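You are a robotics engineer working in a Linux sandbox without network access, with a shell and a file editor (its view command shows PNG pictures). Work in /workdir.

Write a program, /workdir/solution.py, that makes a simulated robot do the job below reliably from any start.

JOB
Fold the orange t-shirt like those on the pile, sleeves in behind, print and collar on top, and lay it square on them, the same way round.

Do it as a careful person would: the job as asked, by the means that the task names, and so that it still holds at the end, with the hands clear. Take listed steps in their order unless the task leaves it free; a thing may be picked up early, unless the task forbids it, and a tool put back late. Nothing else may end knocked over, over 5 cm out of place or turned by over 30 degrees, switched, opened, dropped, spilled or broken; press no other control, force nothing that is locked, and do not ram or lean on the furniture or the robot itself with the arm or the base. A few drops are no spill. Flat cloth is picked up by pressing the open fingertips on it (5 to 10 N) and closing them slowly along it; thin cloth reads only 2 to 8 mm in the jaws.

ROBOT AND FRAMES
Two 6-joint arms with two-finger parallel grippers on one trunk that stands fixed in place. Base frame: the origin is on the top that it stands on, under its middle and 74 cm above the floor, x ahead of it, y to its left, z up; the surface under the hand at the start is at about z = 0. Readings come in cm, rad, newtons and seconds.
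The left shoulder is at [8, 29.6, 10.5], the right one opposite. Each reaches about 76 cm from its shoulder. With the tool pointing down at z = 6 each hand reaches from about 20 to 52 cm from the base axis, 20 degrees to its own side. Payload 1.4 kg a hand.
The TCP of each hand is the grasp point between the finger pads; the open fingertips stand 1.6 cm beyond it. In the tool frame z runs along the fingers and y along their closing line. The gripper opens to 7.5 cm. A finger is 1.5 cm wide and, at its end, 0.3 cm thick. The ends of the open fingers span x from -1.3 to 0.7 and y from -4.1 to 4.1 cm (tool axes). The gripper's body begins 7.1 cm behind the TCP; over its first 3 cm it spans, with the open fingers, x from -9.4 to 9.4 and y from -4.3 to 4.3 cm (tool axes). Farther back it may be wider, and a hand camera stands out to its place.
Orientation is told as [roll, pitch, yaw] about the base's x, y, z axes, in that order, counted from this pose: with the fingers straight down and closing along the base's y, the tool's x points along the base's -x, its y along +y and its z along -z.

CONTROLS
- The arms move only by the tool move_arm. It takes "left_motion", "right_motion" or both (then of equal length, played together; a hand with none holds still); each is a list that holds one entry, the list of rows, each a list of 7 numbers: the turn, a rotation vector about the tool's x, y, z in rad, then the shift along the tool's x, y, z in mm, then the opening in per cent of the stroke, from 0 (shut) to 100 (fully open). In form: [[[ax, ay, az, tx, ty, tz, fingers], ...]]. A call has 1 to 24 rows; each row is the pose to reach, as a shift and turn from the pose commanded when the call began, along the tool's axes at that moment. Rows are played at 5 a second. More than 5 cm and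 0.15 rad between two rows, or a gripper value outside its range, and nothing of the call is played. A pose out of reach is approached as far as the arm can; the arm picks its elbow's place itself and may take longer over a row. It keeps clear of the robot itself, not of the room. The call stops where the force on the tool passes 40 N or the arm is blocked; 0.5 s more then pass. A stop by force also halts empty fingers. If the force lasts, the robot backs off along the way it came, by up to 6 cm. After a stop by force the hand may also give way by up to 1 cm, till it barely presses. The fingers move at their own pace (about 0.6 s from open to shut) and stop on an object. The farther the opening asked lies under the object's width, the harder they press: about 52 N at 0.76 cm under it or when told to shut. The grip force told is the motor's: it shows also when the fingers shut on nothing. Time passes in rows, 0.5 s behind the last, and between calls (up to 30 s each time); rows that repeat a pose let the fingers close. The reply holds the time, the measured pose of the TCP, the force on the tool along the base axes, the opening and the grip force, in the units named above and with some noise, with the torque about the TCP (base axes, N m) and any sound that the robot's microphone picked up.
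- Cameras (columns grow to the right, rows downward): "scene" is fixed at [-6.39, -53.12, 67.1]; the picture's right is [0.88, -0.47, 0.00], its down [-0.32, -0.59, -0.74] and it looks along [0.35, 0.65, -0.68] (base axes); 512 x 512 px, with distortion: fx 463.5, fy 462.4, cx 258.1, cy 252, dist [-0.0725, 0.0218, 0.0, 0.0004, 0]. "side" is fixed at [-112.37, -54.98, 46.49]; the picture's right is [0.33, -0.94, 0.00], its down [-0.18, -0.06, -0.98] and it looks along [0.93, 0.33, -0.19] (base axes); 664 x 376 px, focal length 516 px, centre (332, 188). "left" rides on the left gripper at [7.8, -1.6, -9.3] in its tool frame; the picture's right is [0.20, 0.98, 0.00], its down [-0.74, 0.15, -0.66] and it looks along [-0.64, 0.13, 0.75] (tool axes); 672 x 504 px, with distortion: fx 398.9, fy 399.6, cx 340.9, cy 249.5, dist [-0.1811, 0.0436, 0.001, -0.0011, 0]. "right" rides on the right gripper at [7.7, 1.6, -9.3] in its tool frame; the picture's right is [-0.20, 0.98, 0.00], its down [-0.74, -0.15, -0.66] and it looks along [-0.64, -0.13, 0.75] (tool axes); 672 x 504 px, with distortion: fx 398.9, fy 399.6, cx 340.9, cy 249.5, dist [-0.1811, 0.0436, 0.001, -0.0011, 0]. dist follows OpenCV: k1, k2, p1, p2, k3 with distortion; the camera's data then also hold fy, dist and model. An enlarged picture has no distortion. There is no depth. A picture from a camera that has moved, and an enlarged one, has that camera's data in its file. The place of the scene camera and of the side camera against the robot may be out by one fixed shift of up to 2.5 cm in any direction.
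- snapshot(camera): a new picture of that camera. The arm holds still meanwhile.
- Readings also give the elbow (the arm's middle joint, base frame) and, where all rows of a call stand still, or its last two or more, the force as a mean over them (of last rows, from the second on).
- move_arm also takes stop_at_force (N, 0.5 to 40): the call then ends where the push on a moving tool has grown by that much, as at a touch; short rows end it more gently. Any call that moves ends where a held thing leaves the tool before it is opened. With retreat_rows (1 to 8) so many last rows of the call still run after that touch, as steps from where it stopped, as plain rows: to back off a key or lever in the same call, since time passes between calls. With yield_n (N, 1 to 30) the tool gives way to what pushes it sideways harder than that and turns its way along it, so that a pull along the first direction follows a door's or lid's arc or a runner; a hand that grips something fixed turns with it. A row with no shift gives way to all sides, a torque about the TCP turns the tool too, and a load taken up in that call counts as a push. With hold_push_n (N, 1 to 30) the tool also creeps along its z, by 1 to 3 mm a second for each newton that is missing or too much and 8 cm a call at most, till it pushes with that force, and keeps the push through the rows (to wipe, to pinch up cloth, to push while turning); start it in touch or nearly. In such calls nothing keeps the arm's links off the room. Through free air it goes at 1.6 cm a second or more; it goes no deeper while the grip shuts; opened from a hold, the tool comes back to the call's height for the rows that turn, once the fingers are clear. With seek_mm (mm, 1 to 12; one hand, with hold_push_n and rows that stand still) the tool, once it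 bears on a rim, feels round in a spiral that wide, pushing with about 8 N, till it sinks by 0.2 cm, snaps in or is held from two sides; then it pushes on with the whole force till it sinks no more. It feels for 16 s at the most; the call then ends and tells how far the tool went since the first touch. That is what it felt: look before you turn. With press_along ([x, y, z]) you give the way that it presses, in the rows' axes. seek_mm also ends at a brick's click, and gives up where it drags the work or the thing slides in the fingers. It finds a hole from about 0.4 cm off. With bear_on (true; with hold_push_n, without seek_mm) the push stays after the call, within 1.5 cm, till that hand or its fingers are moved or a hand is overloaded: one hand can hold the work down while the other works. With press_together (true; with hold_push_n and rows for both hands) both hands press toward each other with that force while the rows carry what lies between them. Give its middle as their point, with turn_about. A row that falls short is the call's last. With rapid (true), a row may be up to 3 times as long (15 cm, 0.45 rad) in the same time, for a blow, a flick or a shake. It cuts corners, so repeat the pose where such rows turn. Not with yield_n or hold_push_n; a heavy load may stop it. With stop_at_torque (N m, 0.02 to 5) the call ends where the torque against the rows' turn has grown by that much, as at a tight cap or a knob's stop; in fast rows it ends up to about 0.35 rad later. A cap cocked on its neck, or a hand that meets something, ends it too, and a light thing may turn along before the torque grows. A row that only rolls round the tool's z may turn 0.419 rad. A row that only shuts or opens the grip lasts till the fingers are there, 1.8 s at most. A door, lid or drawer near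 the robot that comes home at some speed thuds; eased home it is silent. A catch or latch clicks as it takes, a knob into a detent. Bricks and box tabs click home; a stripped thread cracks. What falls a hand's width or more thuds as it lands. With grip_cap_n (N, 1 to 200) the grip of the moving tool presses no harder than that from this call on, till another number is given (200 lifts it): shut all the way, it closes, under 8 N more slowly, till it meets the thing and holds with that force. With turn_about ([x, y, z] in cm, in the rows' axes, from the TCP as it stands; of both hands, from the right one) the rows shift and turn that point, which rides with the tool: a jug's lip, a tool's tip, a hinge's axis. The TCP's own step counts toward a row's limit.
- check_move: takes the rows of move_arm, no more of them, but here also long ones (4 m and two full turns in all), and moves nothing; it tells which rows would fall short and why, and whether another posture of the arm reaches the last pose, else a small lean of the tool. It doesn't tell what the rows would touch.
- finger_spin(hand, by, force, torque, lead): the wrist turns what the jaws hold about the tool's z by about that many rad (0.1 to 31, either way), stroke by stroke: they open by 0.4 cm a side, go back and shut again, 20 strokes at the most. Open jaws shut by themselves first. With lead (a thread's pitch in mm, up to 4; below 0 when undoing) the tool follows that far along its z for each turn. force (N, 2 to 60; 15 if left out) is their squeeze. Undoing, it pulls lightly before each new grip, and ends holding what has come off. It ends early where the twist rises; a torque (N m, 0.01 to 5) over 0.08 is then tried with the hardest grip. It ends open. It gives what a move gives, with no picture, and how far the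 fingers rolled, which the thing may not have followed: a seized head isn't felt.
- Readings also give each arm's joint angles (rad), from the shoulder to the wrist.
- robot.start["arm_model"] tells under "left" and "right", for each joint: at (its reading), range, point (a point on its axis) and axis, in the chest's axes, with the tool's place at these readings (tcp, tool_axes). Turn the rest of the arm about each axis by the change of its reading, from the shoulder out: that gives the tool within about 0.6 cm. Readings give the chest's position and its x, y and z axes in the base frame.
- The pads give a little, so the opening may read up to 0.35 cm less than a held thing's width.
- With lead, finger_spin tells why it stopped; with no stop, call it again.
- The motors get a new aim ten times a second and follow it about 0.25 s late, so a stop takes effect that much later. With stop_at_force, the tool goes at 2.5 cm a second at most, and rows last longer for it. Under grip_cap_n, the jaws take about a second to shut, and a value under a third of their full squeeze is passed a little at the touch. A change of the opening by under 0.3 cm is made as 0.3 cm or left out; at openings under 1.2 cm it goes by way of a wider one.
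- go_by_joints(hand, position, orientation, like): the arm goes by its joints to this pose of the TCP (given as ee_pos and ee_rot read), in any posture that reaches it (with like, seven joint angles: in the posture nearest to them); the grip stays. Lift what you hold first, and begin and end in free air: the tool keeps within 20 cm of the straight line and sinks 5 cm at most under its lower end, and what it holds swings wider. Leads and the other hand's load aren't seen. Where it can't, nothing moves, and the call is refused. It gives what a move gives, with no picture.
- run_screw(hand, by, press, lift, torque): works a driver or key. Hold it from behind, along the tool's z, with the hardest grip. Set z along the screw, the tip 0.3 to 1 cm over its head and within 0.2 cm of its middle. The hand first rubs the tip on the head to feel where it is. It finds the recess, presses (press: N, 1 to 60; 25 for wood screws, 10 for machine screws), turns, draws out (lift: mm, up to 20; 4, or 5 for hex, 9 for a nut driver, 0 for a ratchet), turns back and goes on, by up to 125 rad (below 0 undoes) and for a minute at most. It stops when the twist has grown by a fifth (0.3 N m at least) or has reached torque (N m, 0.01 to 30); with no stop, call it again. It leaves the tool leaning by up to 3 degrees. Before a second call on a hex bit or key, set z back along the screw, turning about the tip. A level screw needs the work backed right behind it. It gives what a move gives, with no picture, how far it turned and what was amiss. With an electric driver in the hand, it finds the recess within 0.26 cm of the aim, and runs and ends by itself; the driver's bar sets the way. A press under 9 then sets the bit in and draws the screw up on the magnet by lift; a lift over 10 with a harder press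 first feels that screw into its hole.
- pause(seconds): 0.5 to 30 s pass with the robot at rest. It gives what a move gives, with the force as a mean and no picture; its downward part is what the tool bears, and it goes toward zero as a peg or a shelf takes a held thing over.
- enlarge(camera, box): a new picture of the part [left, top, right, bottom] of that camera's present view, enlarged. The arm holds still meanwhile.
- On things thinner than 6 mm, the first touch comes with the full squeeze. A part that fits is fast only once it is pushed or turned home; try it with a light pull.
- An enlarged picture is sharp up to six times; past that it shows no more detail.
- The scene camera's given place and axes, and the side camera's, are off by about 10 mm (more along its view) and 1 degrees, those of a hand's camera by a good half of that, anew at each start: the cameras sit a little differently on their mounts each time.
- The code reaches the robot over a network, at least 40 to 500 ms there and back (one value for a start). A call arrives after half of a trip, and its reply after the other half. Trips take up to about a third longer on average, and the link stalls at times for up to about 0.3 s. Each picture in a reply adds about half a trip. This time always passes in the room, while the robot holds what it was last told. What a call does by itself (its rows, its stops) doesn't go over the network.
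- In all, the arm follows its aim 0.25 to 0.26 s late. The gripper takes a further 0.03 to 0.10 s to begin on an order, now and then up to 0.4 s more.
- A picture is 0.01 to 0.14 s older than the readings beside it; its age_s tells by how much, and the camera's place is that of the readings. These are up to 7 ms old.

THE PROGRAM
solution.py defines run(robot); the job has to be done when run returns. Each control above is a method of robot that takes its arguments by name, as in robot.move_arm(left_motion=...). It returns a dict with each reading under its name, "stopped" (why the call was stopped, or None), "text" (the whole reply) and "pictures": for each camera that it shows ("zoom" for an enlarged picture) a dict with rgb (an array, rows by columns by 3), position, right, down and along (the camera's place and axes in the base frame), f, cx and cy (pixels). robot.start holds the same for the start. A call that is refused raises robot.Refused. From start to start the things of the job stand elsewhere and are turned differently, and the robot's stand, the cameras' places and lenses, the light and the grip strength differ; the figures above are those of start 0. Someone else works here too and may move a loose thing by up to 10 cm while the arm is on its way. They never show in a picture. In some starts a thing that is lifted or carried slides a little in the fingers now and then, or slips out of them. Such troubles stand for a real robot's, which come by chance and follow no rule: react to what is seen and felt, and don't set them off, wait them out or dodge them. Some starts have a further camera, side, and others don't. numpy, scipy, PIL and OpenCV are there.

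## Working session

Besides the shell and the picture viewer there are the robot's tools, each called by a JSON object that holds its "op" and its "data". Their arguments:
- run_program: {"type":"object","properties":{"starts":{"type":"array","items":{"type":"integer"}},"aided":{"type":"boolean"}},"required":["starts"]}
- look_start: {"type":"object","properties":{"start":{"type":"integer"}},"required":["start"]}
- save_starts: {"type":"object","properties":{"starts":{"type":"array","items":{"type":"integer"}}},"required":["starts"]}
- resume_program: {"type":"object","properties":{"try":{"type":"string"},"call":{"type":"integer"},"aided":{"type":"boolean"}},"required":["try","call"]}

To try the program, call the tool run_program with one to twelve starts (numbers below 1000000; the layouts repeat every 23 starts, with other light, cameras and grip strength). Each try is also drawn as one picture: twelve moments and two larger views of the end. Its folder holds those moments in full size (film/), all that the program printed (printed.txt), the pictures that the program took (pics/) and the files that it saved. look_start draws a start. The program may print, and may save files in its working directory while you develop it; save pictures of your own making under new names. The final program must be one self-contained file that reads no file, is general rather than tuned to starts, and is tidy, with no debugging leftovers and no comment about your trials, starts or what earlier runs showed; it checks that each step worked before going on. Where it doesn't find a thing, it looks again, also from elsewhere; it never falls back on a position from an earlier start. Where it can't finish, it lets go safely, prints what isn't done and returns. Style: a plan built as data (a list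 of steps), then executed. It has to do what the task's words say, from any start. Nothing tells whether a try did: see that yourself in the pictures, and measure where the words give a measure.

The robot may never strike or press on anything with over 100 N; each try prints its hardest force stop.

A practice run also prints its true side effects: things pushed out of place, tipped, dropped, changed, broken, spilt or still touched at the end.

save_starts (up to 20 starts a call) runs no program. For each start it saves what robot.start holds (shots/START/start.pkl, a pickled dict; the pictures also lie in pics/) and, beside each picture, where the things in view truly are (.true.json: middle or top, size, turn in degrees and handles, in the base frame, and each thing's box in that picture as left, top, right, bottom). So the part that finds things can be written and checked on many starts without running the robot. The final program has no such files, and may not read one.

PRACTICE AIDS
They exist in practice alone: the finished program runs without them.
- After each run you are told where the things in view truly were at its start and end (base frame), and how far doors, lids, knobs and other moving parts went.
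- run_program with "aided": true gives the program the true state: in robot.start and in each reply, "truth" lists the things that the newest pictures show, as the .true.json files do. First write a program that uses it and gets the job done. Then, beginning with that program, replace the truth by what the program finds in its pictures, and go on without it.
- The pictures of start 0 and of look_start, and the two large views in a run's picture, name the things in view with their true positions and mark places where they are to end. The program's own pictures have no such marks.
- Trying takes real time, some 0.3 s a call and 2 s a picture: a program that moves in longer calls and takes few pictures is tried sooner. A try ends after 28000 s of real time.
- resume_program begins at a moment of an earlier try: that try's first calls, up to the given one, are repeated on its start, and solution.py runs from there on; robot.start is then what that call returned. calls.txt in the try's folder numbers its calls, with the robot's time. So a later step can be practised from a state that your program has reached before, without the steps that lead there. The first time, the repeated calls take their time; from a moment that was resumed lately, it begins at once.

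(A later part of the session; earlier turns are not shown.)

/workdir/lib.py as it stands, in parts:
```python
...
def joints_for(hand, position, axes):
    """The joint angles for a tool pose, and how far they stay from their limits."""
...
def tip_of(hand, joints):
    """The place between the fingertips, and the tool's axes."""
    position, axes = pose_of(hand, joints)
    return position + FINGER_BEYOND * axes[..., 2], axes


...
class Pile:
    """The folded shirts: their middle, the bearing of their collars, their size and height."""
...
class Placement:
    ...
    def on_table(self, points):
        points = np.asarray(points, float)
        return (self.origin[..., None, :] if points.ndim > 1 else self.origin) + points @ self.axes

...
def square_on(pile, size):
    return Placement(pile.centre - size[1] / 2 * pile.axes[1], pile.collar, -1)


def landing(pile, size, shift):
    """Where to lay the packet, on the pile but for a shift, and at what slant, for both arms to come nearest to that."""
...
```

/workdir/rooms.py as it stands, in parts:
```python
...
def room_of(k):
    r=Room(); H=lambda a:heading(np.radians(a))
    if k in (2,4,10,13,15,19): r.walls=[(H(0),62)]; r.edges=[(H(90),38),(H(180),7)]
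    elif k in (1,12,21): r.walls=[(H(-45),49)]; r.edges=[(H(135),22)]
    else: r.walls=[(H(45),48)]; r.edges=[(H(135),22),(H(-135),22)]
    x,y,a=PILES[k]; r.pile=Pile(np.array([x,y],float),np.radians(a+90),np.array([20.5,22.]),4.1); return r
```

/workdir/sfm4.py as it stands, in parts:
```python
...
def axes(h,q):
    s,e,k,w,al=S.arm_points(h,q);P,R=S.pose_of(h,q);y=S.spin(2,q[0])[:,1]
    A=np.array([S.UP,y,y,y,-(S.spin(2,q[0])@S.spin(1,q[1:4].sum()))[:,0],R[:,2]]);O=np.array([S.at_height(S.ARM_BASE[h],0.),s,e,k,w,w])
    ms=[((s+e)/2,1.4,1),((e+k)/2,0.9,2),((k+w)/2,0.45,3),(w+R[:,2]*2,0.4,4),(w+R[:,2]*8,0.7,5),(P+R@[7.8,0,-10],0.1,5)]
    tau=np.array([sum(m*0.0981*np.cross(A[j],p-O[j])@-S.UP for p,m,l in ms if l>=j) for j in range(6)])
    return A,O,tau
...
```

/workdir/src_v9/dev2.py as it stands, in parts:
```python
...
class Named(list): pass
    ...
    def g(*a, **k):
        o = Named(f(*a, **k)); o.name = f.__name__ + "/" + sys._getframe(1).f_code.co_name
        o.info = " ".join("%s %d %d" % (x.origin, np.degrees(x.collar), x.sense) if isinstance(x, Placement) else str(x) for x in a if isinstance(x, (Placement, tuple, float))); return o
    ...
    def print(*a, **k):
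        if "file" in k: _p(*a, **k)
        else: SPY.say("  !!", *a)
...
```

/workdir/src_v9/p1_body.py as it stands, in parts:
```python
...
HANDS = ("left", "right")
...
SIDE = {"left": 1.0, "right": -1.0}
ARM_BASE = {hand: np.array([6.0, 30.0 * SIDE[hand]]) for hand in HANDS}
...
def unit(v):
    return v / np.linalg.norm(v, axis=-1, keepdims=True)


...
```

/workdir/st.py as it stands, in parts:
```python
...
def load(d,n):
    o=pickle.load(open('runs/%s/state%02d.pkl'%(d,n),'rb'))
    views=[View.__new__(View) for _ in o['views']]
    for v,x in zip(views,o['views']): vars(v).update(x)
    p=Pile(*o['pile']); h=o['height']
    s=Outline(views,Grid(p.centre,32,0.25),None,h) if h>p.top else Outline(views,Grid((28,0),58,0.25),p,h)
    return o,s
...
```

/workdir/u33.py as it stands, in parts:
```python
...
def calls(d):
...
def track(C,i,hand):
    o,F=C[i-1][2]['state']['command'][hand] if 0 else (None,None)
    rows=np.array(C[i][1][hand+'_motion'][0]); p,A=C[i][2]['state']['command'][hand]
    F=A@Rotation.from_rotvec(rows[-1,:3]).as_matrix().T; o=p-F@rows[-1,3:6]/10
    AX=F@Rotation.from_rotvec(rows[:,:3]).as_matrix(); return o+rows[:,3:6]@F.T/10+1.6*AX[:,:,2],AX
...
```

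View /workdir/v/m.png

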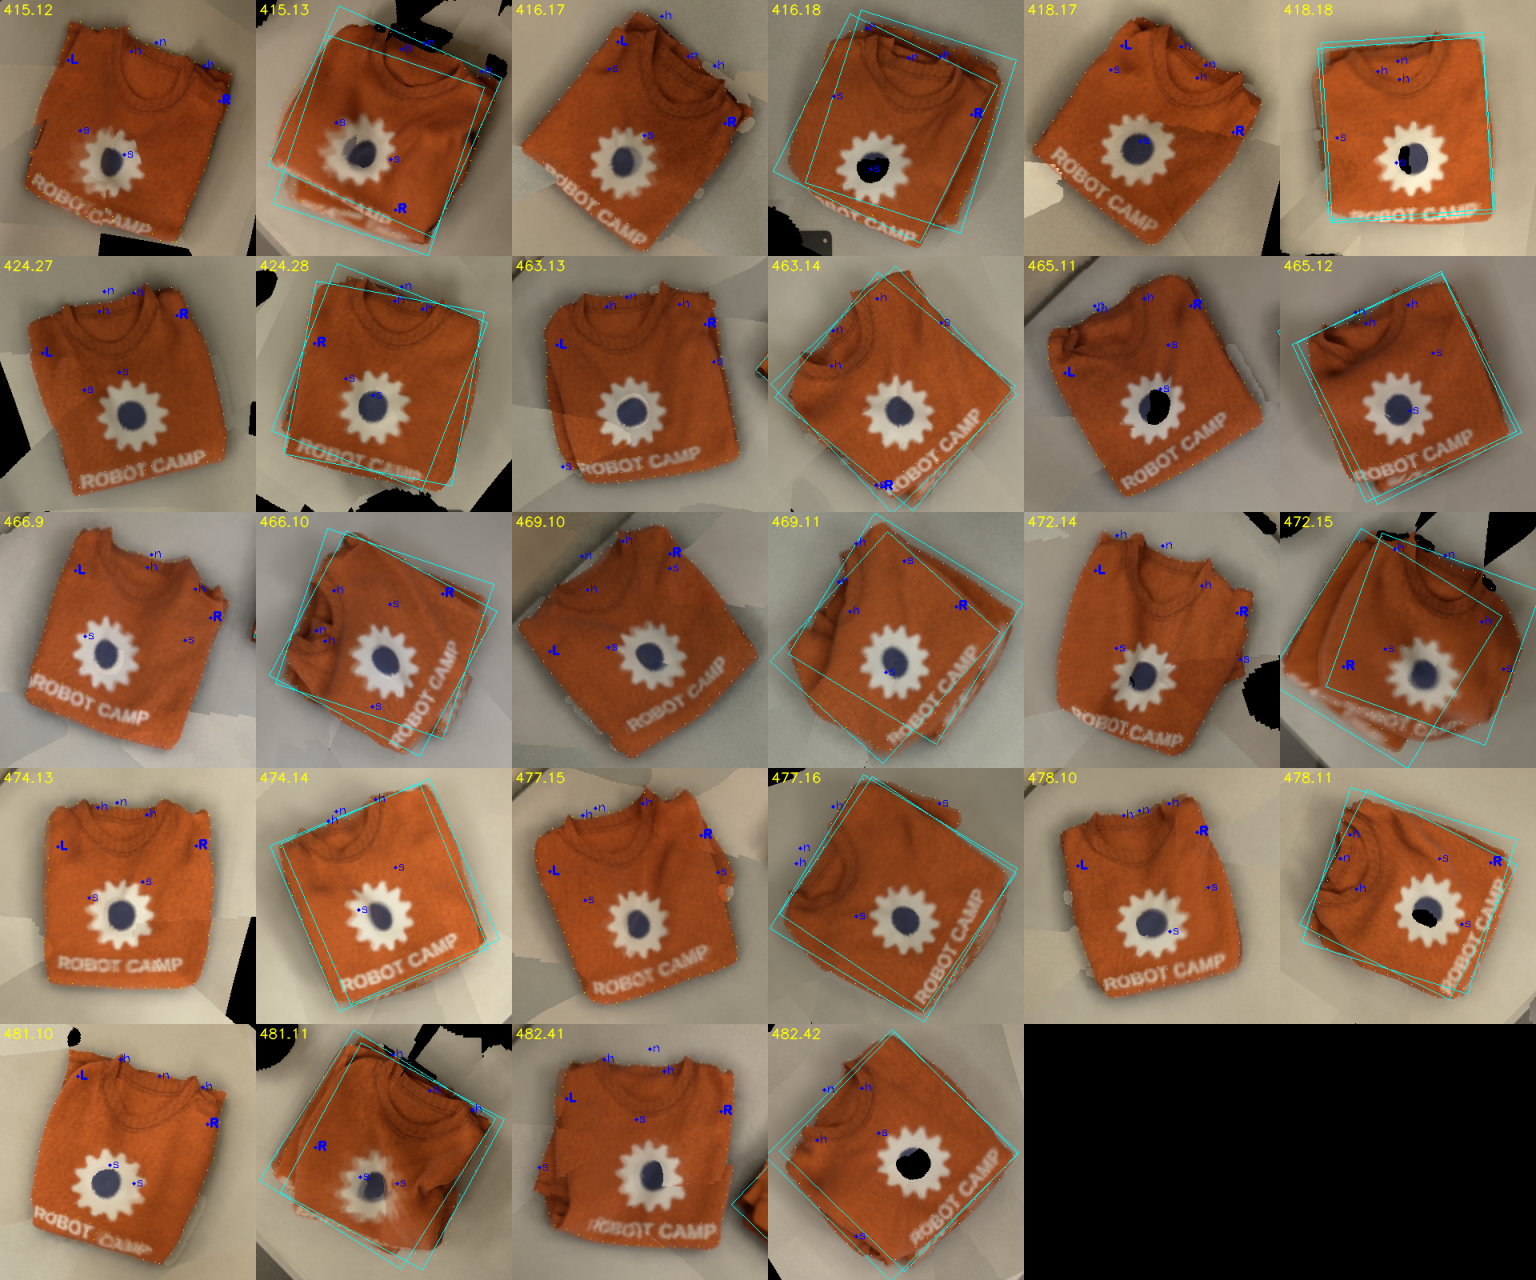

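```bash
cd /workdir && export OMP_NUM_THREADS=1; cat rooms.py | head -30; cat > w2.py <<'E'
from st import *
from rooms import room_of
for k in range(23):
    room=room_of(k); p=room.pile; size=np.array([20.5,22.5]); g=square_on(p,size)
    o=[]
    for hand in HANDS:
        held=np.array([SIDE[hand]*(size[0]/2-3.6),17.1])
        a=g.on_table([held[0],2.2]); b=g.on_table(held)
        o.append('%s %.1f %.1f %s'%(hand[0],np.linalg.norm(a-ARM_BASE[hand]),np.linalg.norm(b-ARM_BASE[hand]),p.axes@unit(ARM_BASE[hand]-a)))
    goal,s=landing(p,size,np.zeros(2))
    print(k,p.centre,'%.0f'%np.degrees(p.collar),*o,'slant %.2f'%s,p.axes@(goal.origin-g.origin))
E
python3 w2.py; cat src/p1_body.py | sed -n 1,110p
```

```text
import numpy as np
from lib import *
PILES={0:(40,-43,-52),3:(42,-31.5,-37),5:(44,-28.5,-63),6:(51,-37,-17),7:(48,-40,-53),8:(41,-44,-51),9:(50,-45,-28),11:(47,-26,-59),14:(41,-37,-64),16:(42,-42,-31),17:(52,-37,-30),18:(41,-40,-18),20:(49,-43,-65),22:(39,-35,-43),
2:(23,-52,-107),4:(27,-49,-86),10:(29,-28,-109),13:(29,-25,-63),15:(29,-42,-102),19:(26,-37,-84),1:(-19.2,-19.8,-106),12:(-19,-15.2,-123),21:(-15.4,-16.7,-123)}
def room_of(k):
    r=Room(); H=lambda a:heading(np.radians(a))
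    if k in (2,4,10,13,15,19): r.walls=[(H(0),62)]; r.edges=[(H(90),38),(H(180),7)]
    elif k in (1,12,21): r.walls=[(H(-45),49)]; r.edges=[(H(135),22)]
    else: r.walls=[(H(45),48)]; r.edges=[(H(135),22),(H(-135),22)]
    x,y,a=PILES[k]; r.pile=Pile(np.array([x,y],float),np.radians(a+90),np.array([20.5,22.]),4.1); return r
0 [ 40. -43.] 38 l 76.8 72.9 [-0.9  0.4] r 39.1 45.1 [-1.  -0.2] slant 0.05 [0. 0.]
1 [-19.2 -19.8] -16 l 52.0 48.4 [-0.9  0.4] r 36.3 21.5 [-0.1  1. ] slant 0.30 [1.  1.9]
2 [ 23. -52.] -17 l 73.7 81.1 [-0.9 -0.4] r 26.5 36.5 [-0.9 -0.5] slant 0.00 [-2.5 -1.7]
3 [ 42.  -31.5] 53 l 69.5 62.9 [-0.9  0.5] r 38.1 44.8 [-1.  -0.3] slant 0.00 [0. 0.]
4 [ 27. -49.] 4 l 73.9 76.6 [-1.  -0.1] r 29.1 37.2 [-0.9 -0.4] slant 0.00 [0. 0.]
5 [ 44.  -28.5] 27 l 62.7 64.1 [-1.  0.] r 34.0 46.3 [-0.7 -0.7] slant 0.00 [0. 0.]
6 [ 51. -37.] 73 l 82.0 71.9 [-0.7  0.7] r 51.8 53.2 [-1.  0.] slant 0.45 [0. 0.]
7 [ 48. -40.] 37 l 76.6 74.6 [-1.   0.2] r 44.0 52.0 [-0.9 -0.4] slant 0.00 [0. 0.]
8 [ 41. -44.] 39 l 78.2 74.1 [-0.9  0.4] r 40.6 46.4 [-1.  -0.2] slant 0.15 [0. 0.]
9 [ 50. -45.] 62 l 86.8 78.2 [-0.8  0.6] r 52.6 54.2 [-1.  0.] slant 0.60 [-1.4  1.2]
10 [ 29. -28.] -19 l 51.5 61.8 [-0.8 -0.6] r 12.4 27.1 [ 0.2 -1. ] slant 0.00 [0. 0.]
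11 [ 47. -26.] 31 l 62.5 63.6 [-1.  0.] r 37.2 49.5 [-0.7 -0.8] slant 0.00 [0. 0.]
12 [-19.  -15.2] -33 l 45.2 45.9 [-1.   0.1] r 38.9 24.5 [-0.2  1. ] slant 0.00 [2.9 2.5]
13 [ 29. -25.] 27 l 54.5 52.8 [-1.   0.2] r 18.6 31.3 [-0.7 -0.7] slant 0.00 [0. 0.]
14 [ 41. -37.] 26 l 69.3 69.4 [-1.   0.1] r 34.3 44.4 [-0.8 -0.6] slant 0.00 [0. 0.]
15 [ 29. -42.] -12 l 65.5 73.2 [-0.9 -0.4] r 21.0 33.7 [-0.6 -0.8] slant 0.00 [0. 0.]
16 [ 42. -42.] 59 l 80.5 71.8 [-0.8  0.6] r 43.7 45.9 [-1.  0.] slant 0.30 [-0.  0.]
17 [ 52. -37.] 60 l 79.9 72.8 [-0.8  0.6] r 50.6 54.9 [-1.  -0.2] slant 0.25 [0. 0.]
18 [ 41. -40.] 72 l 80.8 69.4 [-0.6  0.8] r 43.7 43.6 [-1.   0.2] slant 0.40 [0. 0.]
19 [ 26. -37.] 6 l 62.2 64.8 [-1.  -0.1] r 18.7 29.5 [-0.8 -0.5] slant 0.00 [0. 0.]
20 [ 49. -43.] 25 l 77.7 78.9 [-1.  0.] r 44.0 53.7 [-0.8 -0.6] slant 0.05 [-0.8 -0.1]
21 [-15.4 -16.7] -33 l 44.2 46.1 [-1.  0.] r 35.0 20.6 [-0.2  1. ] slant -0.20 [0.2 0.6]
22 [ 39. -35.] 47 l 70.6 64.7 [-0.9  0.5] r 35.6 42.2 [-1.  -0.3] slant 0.00 [0. 0.]
"""Unfold a crumpled t-shirt, fold it like those on the pile and lay it on them."""
import collections
import contextlib
import copy
import itertools

import cv2
import numpy as np
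from scipy import linalg, ndimage, optimize
from scipy.spatial.transform import Rotation

# ---------------------------------------------------------------- the robot's body
# Lengths are in cm, angles in rad. Joints: yaw, shoulder, elbow, wrist pitch, wrist yaw, roll.

HANDS = ("left", "right")
OTHER = {"left": "right", "right": "left"}
SIDE = {"left": 1.0, "right": -1.0}
ARM_BASE = {hand: np.array([6.0, 30.0 * SIDE[hand]]) for hand in HANDS}
SHOULDER_OUT, SHOULDER_UP = 2.0, 10.5
UPPER_ARM, FOREARM, WRIST_LINK, FOREARM_BEND = 26.4, 25.22, 7.39, 0.2398
WRIST_IN_TOOL = np.array([-4.4, 0.0, -16.63])
JOINT_LOW = {"left": np.array([-3.019, -1.536, 0.5, -1.536, -1.45, -2.059]),
             "right": np.array([-2.583, -1.536, 0.5, -1.536, -1.45, -2.059])}
JOINT_HIGH = {"left": np.array([2.583, 2.059, 3.054, 1.536, 1.45, 2.059]),
              "right": np.array([3.019, 2.059, 3.054, 1.536, 1.45, 2.059])}
JOINT_STIFFNESS = np.array([80.0, 80.0, 80.0, 10.0, 10.0, 10.0])
JOINT_FRICTION = np.array([0.006, 0.008, 0.015, 0.014, 0.019, 0.022])
JOINT_DROOP = np.array([0.0, 0.006, -0.002, -0.003, 0.0, 0.0])
STROKE, FINGER_BEYOND = 7.5, 1.6
TOOL_DOWN = np.diag([-1.0, 1.0, -1.0])
UP = np.array([0.0, 0.0, 1.0])

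# Balls that cover the hand: centre in the tool's axes, radius, share of the opening added to y.
HAND_BALLS = np.array([
    [-0.3, 0.3, 0.6, 1.0, 0.5], [-0.3, -0.3, 0.6, 1.0, -0.5],
    [-1.5, 1.0, -2.5, 1.8, 0.5], [-1.5, -1.0, -2.5, 1.8, -0.5],
    [-3.2, 1.3, -6.0, 2.6, 0.5], [-3.2, -1.3, -6.0, 2.6, -0.5],
    [-4.4, 0.0, -9.5, 4.8, 0.0], [-4.4, 0.0, -13.0, 3.5, 0.0], [-4.4, 0.0, -16.6, 3.8, 0.0],
    [-8.0, 1.4, -7.0, 2.1, 0.5], [-8.0, -1.4, -7.0, 2.1, -0.5],
    [8.8, 0.0, -10.6, 3.4, 0.0], [3.0, 0.0, -11.3, 2.0, 0.0]])
WRIST_BALL = 8
# Balls that cover the wrist link, the forearm and the upper arm: centre in the link's axes, radius.
LINK_BALLS = [np.array([[-6.3, 0.0, 7.1, 4.1]]),
              np.array([[0.0, 0.0, 25.2, 5.1], [-1.5, 0.0, 19.6, 4.0], [-3.0, 0.0, 13.0, 4.1],
                        [-4.0, 3.5, 3.9, 5.1], [-4.0, -3.5, 3.9, 5.1]]),
              np.array([[0.5, 0.0, 25.7, 5.8], [0.0, 0.0, 18.5, 4.7], [0.0, 0.0, 9.0, 4.4], [0.0, 0.0, 0.0, 5.6]])]
RADII = np.concatenate([balls[:, 3] for balls in [HAND_BALLS] + LINK_BALLS] + [[6.0]])
TRUNK_BALLS = np.array([[0, 0, 2, 5.6], [0, 0, 7, 4.8]]
                       + [[-0.37 * (z - 8), 0, z, 2.8] for z in range(12, 60, 4)]
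                       + [[-19, 0, 62, 4.0], [-15, 0, 70, 8.0]], float)
STAND_BALLS = np.concatenate([TRUNK_BALLS, [[6, y, 1, 4.2] for y in (-39, -21, 21, 39)]])
STAND_MARGINS = np.array([2.0] * 15 + [0.7] * 2 + [2.0] * 4)
# The way for both hands past the mast, and the posture in which the left arm reaches round it.
PASSAGE = np.array([[3.0, 7.0], [-19.0, 19.0]])
ROUND_MAST_JOINTS = np.array([-1.68, 0.35, 1.05, 1.35, -0.95, -1.55])


def unit(v):
    return v / np.linalg.norm(v, axis=-1, keepdims=True)


def heading(angle):
    return np.stack([np.cos(angle), np.sin(angle)], -1)


def bearing(v):
    return np.arctan2(v[..., 1], v[..., 0])


def wrap(angle):
    return (angle + np.pi) % (2 * np.pi) - np.pi


def cross(first, second):
    return first[..., 0] * second[..., 1] - first[..., 1] * second[..., 0]


def soft_excess(value, width):
    return width * np.logaddexp(0, value / width)


def at_height(xy, z):
    xy = np.asarray(xy, float)[..., :2]
    return np.concatenate([xy, np.broadcast_to(z, xy.shape[:-1])[..., None]], -1)


def spin(axis, angle):
    """Rotation matrices about the x, y or z axis (0, 1, 2) for any array of angles."""
    angle = np.asarray(angle, float)
    i, j = (axis + 1) % 3, (axis + 2) % 3
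    matrix = np.zeros(angle.shape + (3, 3))
    matrix[..., axis, axis] = 1.0
    matrix[..., i, i] = matrix[..., j, j] = np.cos(angle)
    matrix[..., j, i] = np.sin(angle)
    matrix[..., i, j] = -np.sin(angle)
    return matrix


def angle_between(first, second):
    return np.arccos(np.clip(((first * second).sum((-1, -2)) - 1) / 2, -1, 1))


def joints_for(hand, position, axes):
    """The joint angles for a tool pose, and how far they stay from their limits."""
    wrist = np.asarray(position, float) + axes @ WRIST_IN_TOOL
    out = wrist[..., :2] - ARM_BASE[hand]
    yaw = bearing(out)
    local = spin(2, -yaw) @ axes
    pitch = np.arctan2(local[..., 0, 2], local[..., 2, 2]) % (2 * np.pi)
    swing = np.arcsin(np.clip(local[..., 1, 2], -1, 1))
```

```bash
cd /workdir && export OMP_NUM_THREADS=1; sed -n 1,25p u33.py; cat src/p2_motion.py | sed -n 75,290p
```

```text
from st import *
import sys
def calls(d):
    f='cache/calls_%s.pkl'%d
    if not os.path.exists(f):
        C=[]; h=open('runs/%s/log.pkl'%d,'rb')
        while 1:
            try: n,k,r,t=pickle.load(h)
            except EOFError: break
            r.pop('pictures',None); C.append((n,k,r,t))
        pickle.dump(C,open(f,'wb'))
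    return pickle.load(open(f,'rb'))
def track(C,i,hand):
    o,F=C[i-1][2]['state']['command'][hand] if 0 else (None,None)
    rows=np.array(C[i][1][hand+'_motion'][0]); p,A=C[i][2]['state']['command'][hand]
    F=A@Rotation.from_rotvec(rows[-1,:3]).as_matrix().T; o=p-F@rows[-1,3:6]/10
    AX=F@Rotation.from_rotvec(rows[:,:3]).as_matrix(); return o+rows[:,3:6]@F.T/10+1.6*AX[:,:,2],AX
if __name__=='__main__':
  R=[]
  for run in sys.argv[1:]:
   for r in states(run):
    if not r['by'] or 'by_side' not in r['by']['name'] or ' 44.5 cost' not in r['by']['line'] or r['by']['broke']: continue
    s=outline(r)
    if s.area<1100: continue
    score, side = fit_pattern(s, 0.25 * FREE_WEIGHTS + SLEEVELESS_WEIGHTS)[0]
            (self.wall_distance(balls) - RADII)[..., :-2] - 2.5,
            gaps(balls[..., :-3, :], RADII[:-3], STAND_BALLS[:, :3], STAND_BALLS[:, 3]) - STAND_MARGINS,
            gaps(balls[..., :-6, :], RADII[:-6], other_shoulder, 7.5) - 2.5,
            gaps(balls[..., hand, :], RADII[hand], balls[..., -5:, :], RADII[-5:]) - 2.0,
            heights[..., fingers:-1] - 1.5, (heights[..., hand].min(-1) - floor)[..., None], off_pile[..., :fingers],
            ((balls[..., WRIST_BALL, :2] - balls[..., -1, :2]) * outward).sum(-1, keepdims=True) - 7.0], -1)

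    def crowding(self, balls, floor=-9.0, margin=0.0):
        """By how many cm an arm comes nearer to things than it should."""
        return np.maximum(margin - self.leeway(balls, floor).min(-1), 0)


def arms_crowding(balls, others, margin=0.0):
    return np.maximum(2.0 + margin - gap(balls, RADII, others, RADII), 0)


def passable(crowding, limit):
    """Whether a way is nowhere more crowded than a limit, or than its ends are."""
    return crowding.max() <= max(limit, crowding[0] + 0.3, min(crowding[-1], limit + 0.8) + 0.3)


TRAVEL_HEIGHT, TRAVEL_SPEED = 11.0, 28.0
TRAVEL_WEIGHTS = np.array([1.5, 1.2, 1.0, 0.8, 0.8, 0.7])
TRIM_GAIN = np.array([1.0, 1.1, 0.85, 0.6, 1.1, 1.0])
DRAWN_IN = np.array([-0.7, 1.9, 1.2, 0.0])
PARKINGS = np.array([[yaw, *bends, 0.0, 0.0] for yaw in np.arange(-2.2, 2.3, 0.2)
                     for bends in ((-0.3, 1.6, 1.3), (-0.7, 1.9, 1.3), (-0.3, 1.2, 1.4))])


class Arms:
    """Plans the arms' ways in joint angles and plays them as rows."""

    def __init__(self, robot, room):
        self.robot, self.room = robot, room
        self.reading = robot.start
        self.random = np.random.default_rng(0)
        self.command, self.joints, self.lead, self.bias = {}, {}, {}, {}
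        self.misread = dict.fromkeys(HANDS, np.zeros(6))
        self.opening = {hand: self.width(hand) if self.reading[hand + "_finger_force"] < 5 else 0.0
                        for hand in HANDS}
        for hand in HANDS:
            self.take_over(hand, self.read_joints(hand))

    def width(self, hand):
        return self.reading[hand + "_width"]

    def read_pose(self, hand):
        turn = Rotation.from_euler("xyz", self.reading[hand + "_ee_rot"]).as_matrix()
        return np.array(self.reading[hand + "_ee_pos"]), turn @ TOOL_DOWN

    def read_joints(self, hand):
        return joints_for(hand, *self.read_pose(hand))[0]

    def measured_joints(self, hand):
        return self.read_joints(hand) + self.misread[hand]

    def measured(self, hand):
        return tip_of(hand, self.measured_joints(hand))

    def pose(self, hand):
        return tip_of(hand, self.joints[hand])

    def balls(self, hand):
        return balls_of(hand, self.joints[hand], self.opening[hand])

    def take_over(self, hand, joints):
        """Go on from joint angles, as they are read, that the robot holds as its command."""
        self.command[hand] = pose_of(hand, joints)
        self.joints[hand] = joints + self.misread[hand]
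        self.lead[hand], self.bias[hand] = np.zeros(6), np.zeros(6)

    def play(self, ways, speed=20.0, openings=None, rest=0, rows=1, **options):
        """Go through lists of joint angles together, at one speed (cm/s) or at one for each leg."""
        openings = openings or {}
        legs = max([len(way) for way in ways.values()] + [1])
        ways = {hand: np.array([self.joints[hand]] + list(ways.get(hand, [self.joints[hand]] * legs)))
                for hand in HANDS if hand in ways or hand in openings}
        fine = np.linspace(0, legs, 12 * legs + 1)

        def between(way, places):
            return np.stack([np.interp(places, np.arange(legs + 1), angles) for angles in way.T], -1)

        effort, speed = np.full(len(fine) - 1, 1e-6), np.repeat(np.broadcast_to(speed, legs), 12)
        for hand, way in ways.items():
            positions, axes = pose_of(hand, between(way, fine))
            effort = np.maximum.reduce([effort,
                                        np.linalg.norm(np.diff(positions, axis=0), axis=1) * 5 / speed,
                                        angle_between(axes[1:], axes[:-1]) / np.clip(speed / 110, 0.1, 0.3)])
        clock = np.concatenate([[0], np.cumsum(effort)])
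        count = max(int(np.ceil(clock[-1])), rows)
        places = np.interp(np.linspace(0, clock[-1], count + 1)[1:], clock, fine)
        places = np.concatenate([places, [legs] * rest])
        shares = np.minimum(np.arange(1, count + rest + 1) / count, 1)
        self.send({hand: between(way, places) for hand, way in ways.items()},
                  {hand: self.opening[hand] + shares * (openings.get(hand, self.opening[hand])
                                                        - self.opening[hand]) for hand in ways}, **options)

    def send(self, joint_rows, opening_rows, **options):
        """Play rows of joint angles, each aimed ahead by what the joints' friction holds back."""
        for first in range(0, len(next(iter(joint_rows.values()))), 24):
            motions, rapid = {}, False
            for hand in joint_rows:
                origin, frame = self.command[hand]
                rows = []
                for joints, opening in zip(joint_rows[hand][first:first + 24],
                                           opening_rows[hand][first:first + 24]):
                    self.lead[hand] = np.clip(self.lead[hand] + 1.5 * (joints - self.joints[hand]),
                                              -JOINT_FRICTION, JOINT_FRICTION)
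                    aim = np.clip(joints + self.lead[hand] + self.bias[hand] + JOINT_DROOP - self.misread[hand],
                                  JOINT_LOW[hand] + 0.02, JOINT_HIGH[hand] - 0.02)
                    position, axes = pose_of(hand, aim)
                    rapid |= bool(np.linalg.norm(position - self.command[hand][0]) > 4.8
                                  or angle_between(axes, self.command[hand][1]) > 0.145)
                    self.joints[hand], self.opening[hand] = joints, float(opening)
                    self.command[hand] = position, axes
                    rows.append([*Rotation.from_matrix(frame.T @ axes).as_rotvec().tolist(),
                                 *(10 * frame.T @ (position - origin)).tolist(),
                                 float(np.clip(100 * opening / STROKE, 0, 100))])
                motions[hand + "_motion"] = [rows]
            self.reading = self.robot.move_arm(**motions, **options, **({"rapid": True} if rapid else {}))
            if self.reading["stopped"] or "out of reach" in self.reading["text"]:
                reason = self.reading["stopped"] or "a pose was out of reach"
                for hand in joint_rows:
                    self.settle(hand)
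                raise Slip(reason) if "left the tool" in reason else Failure(reason)

    def settle(self, hand):
        """After a call that ended early, command the pose that the hand is in, with the elbow bent upward."""
        joints, like = self.read_joints(hand), np.array(self.reading[hand + "_joint angles"])
        self.take_over(hand, joints)
        if like[3] < 0.45:
            like[[1, 3, 4]] = joints[1:4] = joints[1:4] + (0.8 - joints[2]) * np.array([-0.5, 1.0, -0.5])
        with contextlib.suppress(self.robot.Refused):
            self.reading = self.robot.go_by_joints(hand=hand, position=pose_of(hand, joints)[0].tolist(),
                                                   orientation=list(self.reading[hand + "_ee_rot"]), like=like.tolist())
            self.take_over(hand, self.read_joints(hand) if self.reading["stopped"] else joints)

    def trim(self, hands, tolerance=0.3):
        """Take out what the soft joints have stayed short of their aim."""
        hands = [hand for hand in hands
                 if np.linalg.norm(self.measured(hand)[0] - self.pose(hand)[0]) > tolerance]
        for hand in hands:
            error = np.clip(self.joints[hand] - self.measured_joints(hand), -0.08, 0.08)
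            self.bias[hand] = self.bias[hand] + TRIM_GAIN * error
            self.lead[hand] = np.where(error * np.sign(self.lead[hand]) < -0.006,
                                       -0.4 * self.lead[hand], self.lead[hand])
        if hands:
            self.play({hand: [self.joints[hand]] for hand in hands})

    def curves(self, hand, start, goal, opening, spread):
        """Smooth ways to joint angles that keep clear of the room, as (cost, way, balls), the best first."""
        share = np.linspace(0, 1, 33)[:, None]
        guides = np.tile(start + np.array([[1 / 3], [2 / 3]]) * (goal - start), (150, 1, 1))
        guides[1::3, :, 1:5] += self.random.uniform(0.3, 1.5, (50, 1, 1)) * (DRAWN_IN - guides[1::3, :, 1:5])
        noise = self.random.normal(size=(150, 1, 6)) + 0.6 * self.random.normal(size=(150, 2, 6))
        guides += noise * np.linspace(0, spread, 150)[:, None, None]
        ways = ((1 - share) ** 3 * start + share ** 3 * goal
                + 3 * share * (1 - share) * ((1 - share) * guides[:, :1] + share * guides[:, 1:]))
        ways = np.clip(ways, np.minimum.reduce([JOINT_LOW[hand] + 0.1, start, goal]),
                       np.maximum.reduce([JOINT_HIGH[hand] - 0.1, start, goal]))
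        balls = balls_of(hand, ways, np.linspace(self.opening[hand], opening, len(share)))
        tips = balls[..., :2, :].mean(-2)
        low = np.minimum.reduce([end[2] - 2.0 + 0.7 * np.linalg.norm((tips - end)[..., :2], axis=-1)
                                 for end in tips[0, [0, -1]]])
        crowding = self.room.crowding(balls, np.minimum(TRAVEL_HEIGHT, low) - 2.0, 2.0)
        cost = np.linalg.norm(np.diff(ways, axis=1) * TRAVEL_WEIGHTS, axis=-1).sum(-1) + 0.3 * crowding.sum(-1)
        return [(cost[i], ways[i], balls[i]) for i in np.argsort(cost) if passable(crowding[i], 2.3)]

    def ways_between(self, starts, goals, openings):
        """Ways to joint angles for one or both arms at once that clear the room and each other, if there are any."""
        for spread in (0.7, 1.2, 1.8):
            choices = [self.curves(hand, starts[hand], goals[hand], openings[hand], spread)[:150 if len(goals) == 1 else 12]
                       if hand in goals else [(0.0, None, balls_of(hand, starts[hand], min(self.opening[hand], openings[hand])))]
                       for hand in HANDS]
            pairs = [(left, right, arms_crowding(left[2], right[2], 2.0)) for left, right in itertools.product(*choices)]
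            pairs = [pair for pair in pairs if passable(pair[2], 2.0)]
            if pairs:
                pair = min(pairs, key=lambda pair: pair[0][0] + pair[1][0] + 0.3 * pair[2].sum())
                return {hand: way[1][1:] for hand, way in zip(HANDS, pair) if hand in goals}
        return None

    def parking(self, hand, balls, radii):
        """A drawn-back posture that keeps away from balls that stand for the other arm's work."""
        balls, radii = balls.reshape(-1, 3), np.broadcast_to(radii, balls.shape[:-1]).ravel()
        postures = np.concatenate([PARKINGS, [self.joints[hand]]])
        turned_in = np.c_[np.full(len(postures), -0.6 * SIDE[hand]), postures[:, 1:]]
        swept = balls_of(hand, np.linspace(postures, turned_in, 9))
        crowding = self.room.crowding(swept, 10.0, 2.0).max(0)
        cost = (3.0 * crowding + 99.0 * (crowding > 2.0) + 9.0 * (SIDE[hand] * postures[:, 0] < -1.5)
                + np.linalg.norm(np.maximum(11.0 - gaps(swept[0], RADII, balls, radii)[:, :-2], 0), axis=1)
                + np.linalg.norm((postures - self.joints[hand]) * TRAVEL_WEIGHTS, axis=1))
        return postures[cost.argmin()]

    def detours(self, goals):
        """Series of stages that lead to the goals: at once, one arm after the other, or by way of parking."""
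        yield [goals]
        parked = {hand: {hand: self.parking(hand, balls_of(other, np.linspace(self.joints[other], goals[other], 5)), RADII)}
                  for hand, other in OTHER.items()}
        for count in range(3):
            for first, second in OTHER.items():
                for waiting in itertools.permutations((second, first)[:count]):
                    yield [parked[hand] for hand in waiting] + [{first: goals[first]}, {second: goals[second]}]

    def travel(self, goals, openings):
        """Move both arms to joint angles through free air."""
        openings = {**self.opening, **openings}
        for stages in self.detours(goals):
            starts, legs = dict(self.joints), []
            for stage in stages:
                legs.append(all(legs) and self.ways_between(starts, stage, openings))
                starts.update(stage)
            if all(legs):
                for leg in legs:
                    self.play(leg, TRAVEL_SPEED, {hand: openings[hand] for hand in leg})
                return
        raise NoWay("there is no clear way for the arms")
```

```bash
cd /workdir && export OMP_NUM_THREADS=1; cat > w3.py <<'E'
from st import *
from u33 import calls,track
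import sys
for a in sys.argv[1:]:
    d,n=a.split(':'); n=int(n); C=calls(d)
    o0=pickle.load(open('runs/%s/state%02d.pkl'%(d,n),'rb')); o1=pickle.load(open('runs/%s/state%02d.pkl'%(d,n+1),'rb'))
    p=Pile(*o1['pile']); T={h:[] for h in HANDS}; print(a)
    for i in range(o0['call'],o1['call']):
        k=C[i][1]
        if C[i][0]=='move_arm' and 'left_motion' in k and 'right_motion' in k and k['left_motion'][0][0][6]==0:
            for h in HANDS:
                P,A=track(C,i,h); J=joints_for(h,P-1.6*A[:,:,2],A)[0]+o1['arms']['misread'][h]; P,A=tip_of(h,J)
                T[h]+=list(np.c_[(P[:,:2]-p.centre)@p.axes.T,P[:,2],A[:,:2,2]@p.axes.T])
    for j,(l,r) in enumerate(zip(*T.values())):
        if j>=len(T['left'])-23 and (j%2==len(T['left'])%2-1 or j%2==len(T['left'])%2+1): print(j,l,r,'%.1f'%np.linalg.norm((l-r)[:3]))
E
python3 w3.py 043_start466:9 043_start478:10 042_start418:17 043_start481:10
```

```text
043_start466:9
20 [-14.7   1.9  24.2   0.9  -0.2] [-4.9 -5.3 27.5  0.5  0.5] 12.6
22 [-15.2  -4.7  23.5   0.9  -0.3] [ -3.9 -10.2  28.6   0.5   0.4] 13.6
24 [-15.5  -8.6  22.5   0.9  -0.4] [ -2.7 -13.3  28.1   0.6   0.3] 14.7
26 [-13.5  -7.7  20.    0.9  -0.4] [ -1.2 -12.2  25.7   0.5   0.3] 14.2
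28 [-12.4  -6.1  17.9   0.9  -0.4] [ 0.3 -9.8 23.4  0.5  0.3] 14.4
30 [-11.5  -4.1  16.7   0.9  -0.4] [ 1.8 -6.7 21.2  0.4  0.3] 14.2
32 [-10.5  -2.2  15.1   0.9  -0.3] [ 3.5 -3.8 19.   0.4  0.3] 14.6
34 [-9.5 -0.3 12.3  0.8 -0.3] [ 5.  -1.2 16.4  0.3  0.3] 15.1
36 [-8.6  1.5  9.8  0.8 -0.3] [ 6.2  1.4 13.6  0.3  0.3] 15.2
38 [-7.8  3.1  7.9  0.8 -0.3] [ 7.1  3.6 10.8  0.3  0.3] 15.2
40 [-7.3  4.4  6.4  0.7 -0.3] [7.7 5.2 7.9 0.3 0.3] 15.1
42 [-7.2  4.6  4.1  0.7 -0.3] [7.6 5.6 4.7 0.2 0.3] 14.8
043_start478:10
26 [-10.1  -6.6  21.9   0.5  -0.8] [ -0.4 -11.7  25.    0.5   0.1] 11.4
28 [-10.   -6.8  20.5   0.5  -0.9] [ -0.1 -11.4  23.4   0.4   0.1] 11.4
30 [-10.   -6.4  19.7   0.5  -0.9] [  0.3 -10.5  22.1   0.4   0.2] 11.3
32 [-9.7 -5.7 19.   0.5 -0.9] [ 0.7 -9.  21.1  0.3  0.2] 11.1
34 [-9.3 -4.9 18.1  0.5 -0.9] [ 1.  -7.7 20.   0.3  0.3] 10.8
36 [-9.  -3.9 17.3  0.5 -0.8] [ 1.1 -6.5 18.9  0.3  0.3] 10.6
38 [-8.3 -2.2 15.7  0.5 -0.8] [ 2.4 -4.  17.5  0.2  0.3] 11.0
40 [-7.4 -0.1 13.8  0.4 -0.7] [ 3.2 -1.5 15.4  0.2  0.3] 10.9
42 [-6.3  2.1 11.3  0.5 -0.7] [ 4.   1.1 12.6  0.1  0.3] 10.5
44 [-5.7  4.1  8.4  0.4 -0.6] [5.1 3.5 9.8 0.  0.3] 10.9
46 [-5.3  5.6  6.2  0.4 -0.6] [ 6.2  5.4  7.2 -0.   0.3] 11.5
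48 [-5.3  5.7  4.1  0.4 -0.5] [ 6.1  5.3  4.2 -0.1  0.3] 11.4
042_start418:17
26 [-11.2  -6.3  24.5   1.    0. ] [ 1.7 -7.5 24.   0.2  0.5] 12.9
28 [-8.1 -8.6 24.2  1.  -0.1] [ 5.  -9.2 23.8  0.2  0.4] 13.2
30 [-6.6 -9.1 22.4  1.  -0.1] [ 6.7 -9.4 21.9  0.2  0.4] 13.3
32 [-6.1 -8.4 19.5  1.   0. ] [ 6.8 -7.6 19.3  0.1  0.4] 12.9
34 [-6.2 -4.3 17.4  1.   0.2] [ 6.9 -4.3 17.3 -0.1  0.5] 13.1
36 [-6.3 -1.5 15.5  0.9  0.3] [ 6.9 -1.5 15.3 -0.1  0.5] 13.1
38 [-6.3  0.4 13.8  0.9  0.4] [ 6.9  0.4 13.4 -0.2  0.4] 13.2
40 [-6.3  1.9 12.3  0.9  0.4] [ 6.9  2.  11.8 -0.2  0.4] 13.2
42 [-6.4  3.2 11.1  0.9  0.5] [ 7.   3.3 10.5 -0.3  0.4] 13.4
44 [-6.3  4.   9.6  0.9  0.4] [ 7.   4.8  9.  -0.3  0.4] 13.4
46 [-6.5  5.2  8.1  0.9  0.4] [ 6.8  6.1  7.4 -0.3  0.4] 13.4
48 [-6.9  5.2  5.2  0.9  0.4] [ 6.9  5.6  4.9 -0.3  0.3] 13.8
043_start481:10
30 [-9.2  3.7 26.1  0.6 -0.5] [ 4.   1.4 25.5  0.  -0.5] 13.4
32 [-5.4 -1.3 25.8  0.5 -0.6] [ 8.2 -0.8 25.6  0.1 -0.5] 13.7
34 [-3.2 -6.8 26.   0.4 -0.6] [10.2 -5.3 25.1  0.1 -0.5] 13.5
36 [ -3.1 -10.8  26.6   0.4  -0.7] [  9.9 -10.   23.9   0.1  -0.6] 13.3
38 [-3.2 -9.6 22.9  0.4 -0.7] [ 9.2 -8.1 20.  -0.  -0.4] 12.8
40 [-3.8 -7.1 21.2  0.4 -0.6] [ 8.7 -5.6 18.5 -0.  -0.4] 12.8
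42 [-4.3 -4.2 19.   0.4 -0.4] [ 8.3 -3.2 16.6 -0.  -0.3] 12.8
44 [-4.9 -1.1 16.8  0.4 -0.2] [ 7.7 -0.8 14.7 -0.1 -0.2] 12.8
46 [-5.4  1.7 13.9  0.3 -0.1] [ 7.2  1.6 12.2 -0.1 -0.1] 12.7
48 [-6.   4.5 11.   0.3 -0. ] [ 6.7  4.   9.4 -0.1 -0. ] 12.8
50 [-6.4  6.4  7.8  0.3  0. ] [ 6.6  5.3  7.3 -0.1  0.1] 13.1
52 [-6.4  6.3  5.1  0.3  0. ] [ 6.4  5.5  4.6 -0.2  0.1] 12.9
```

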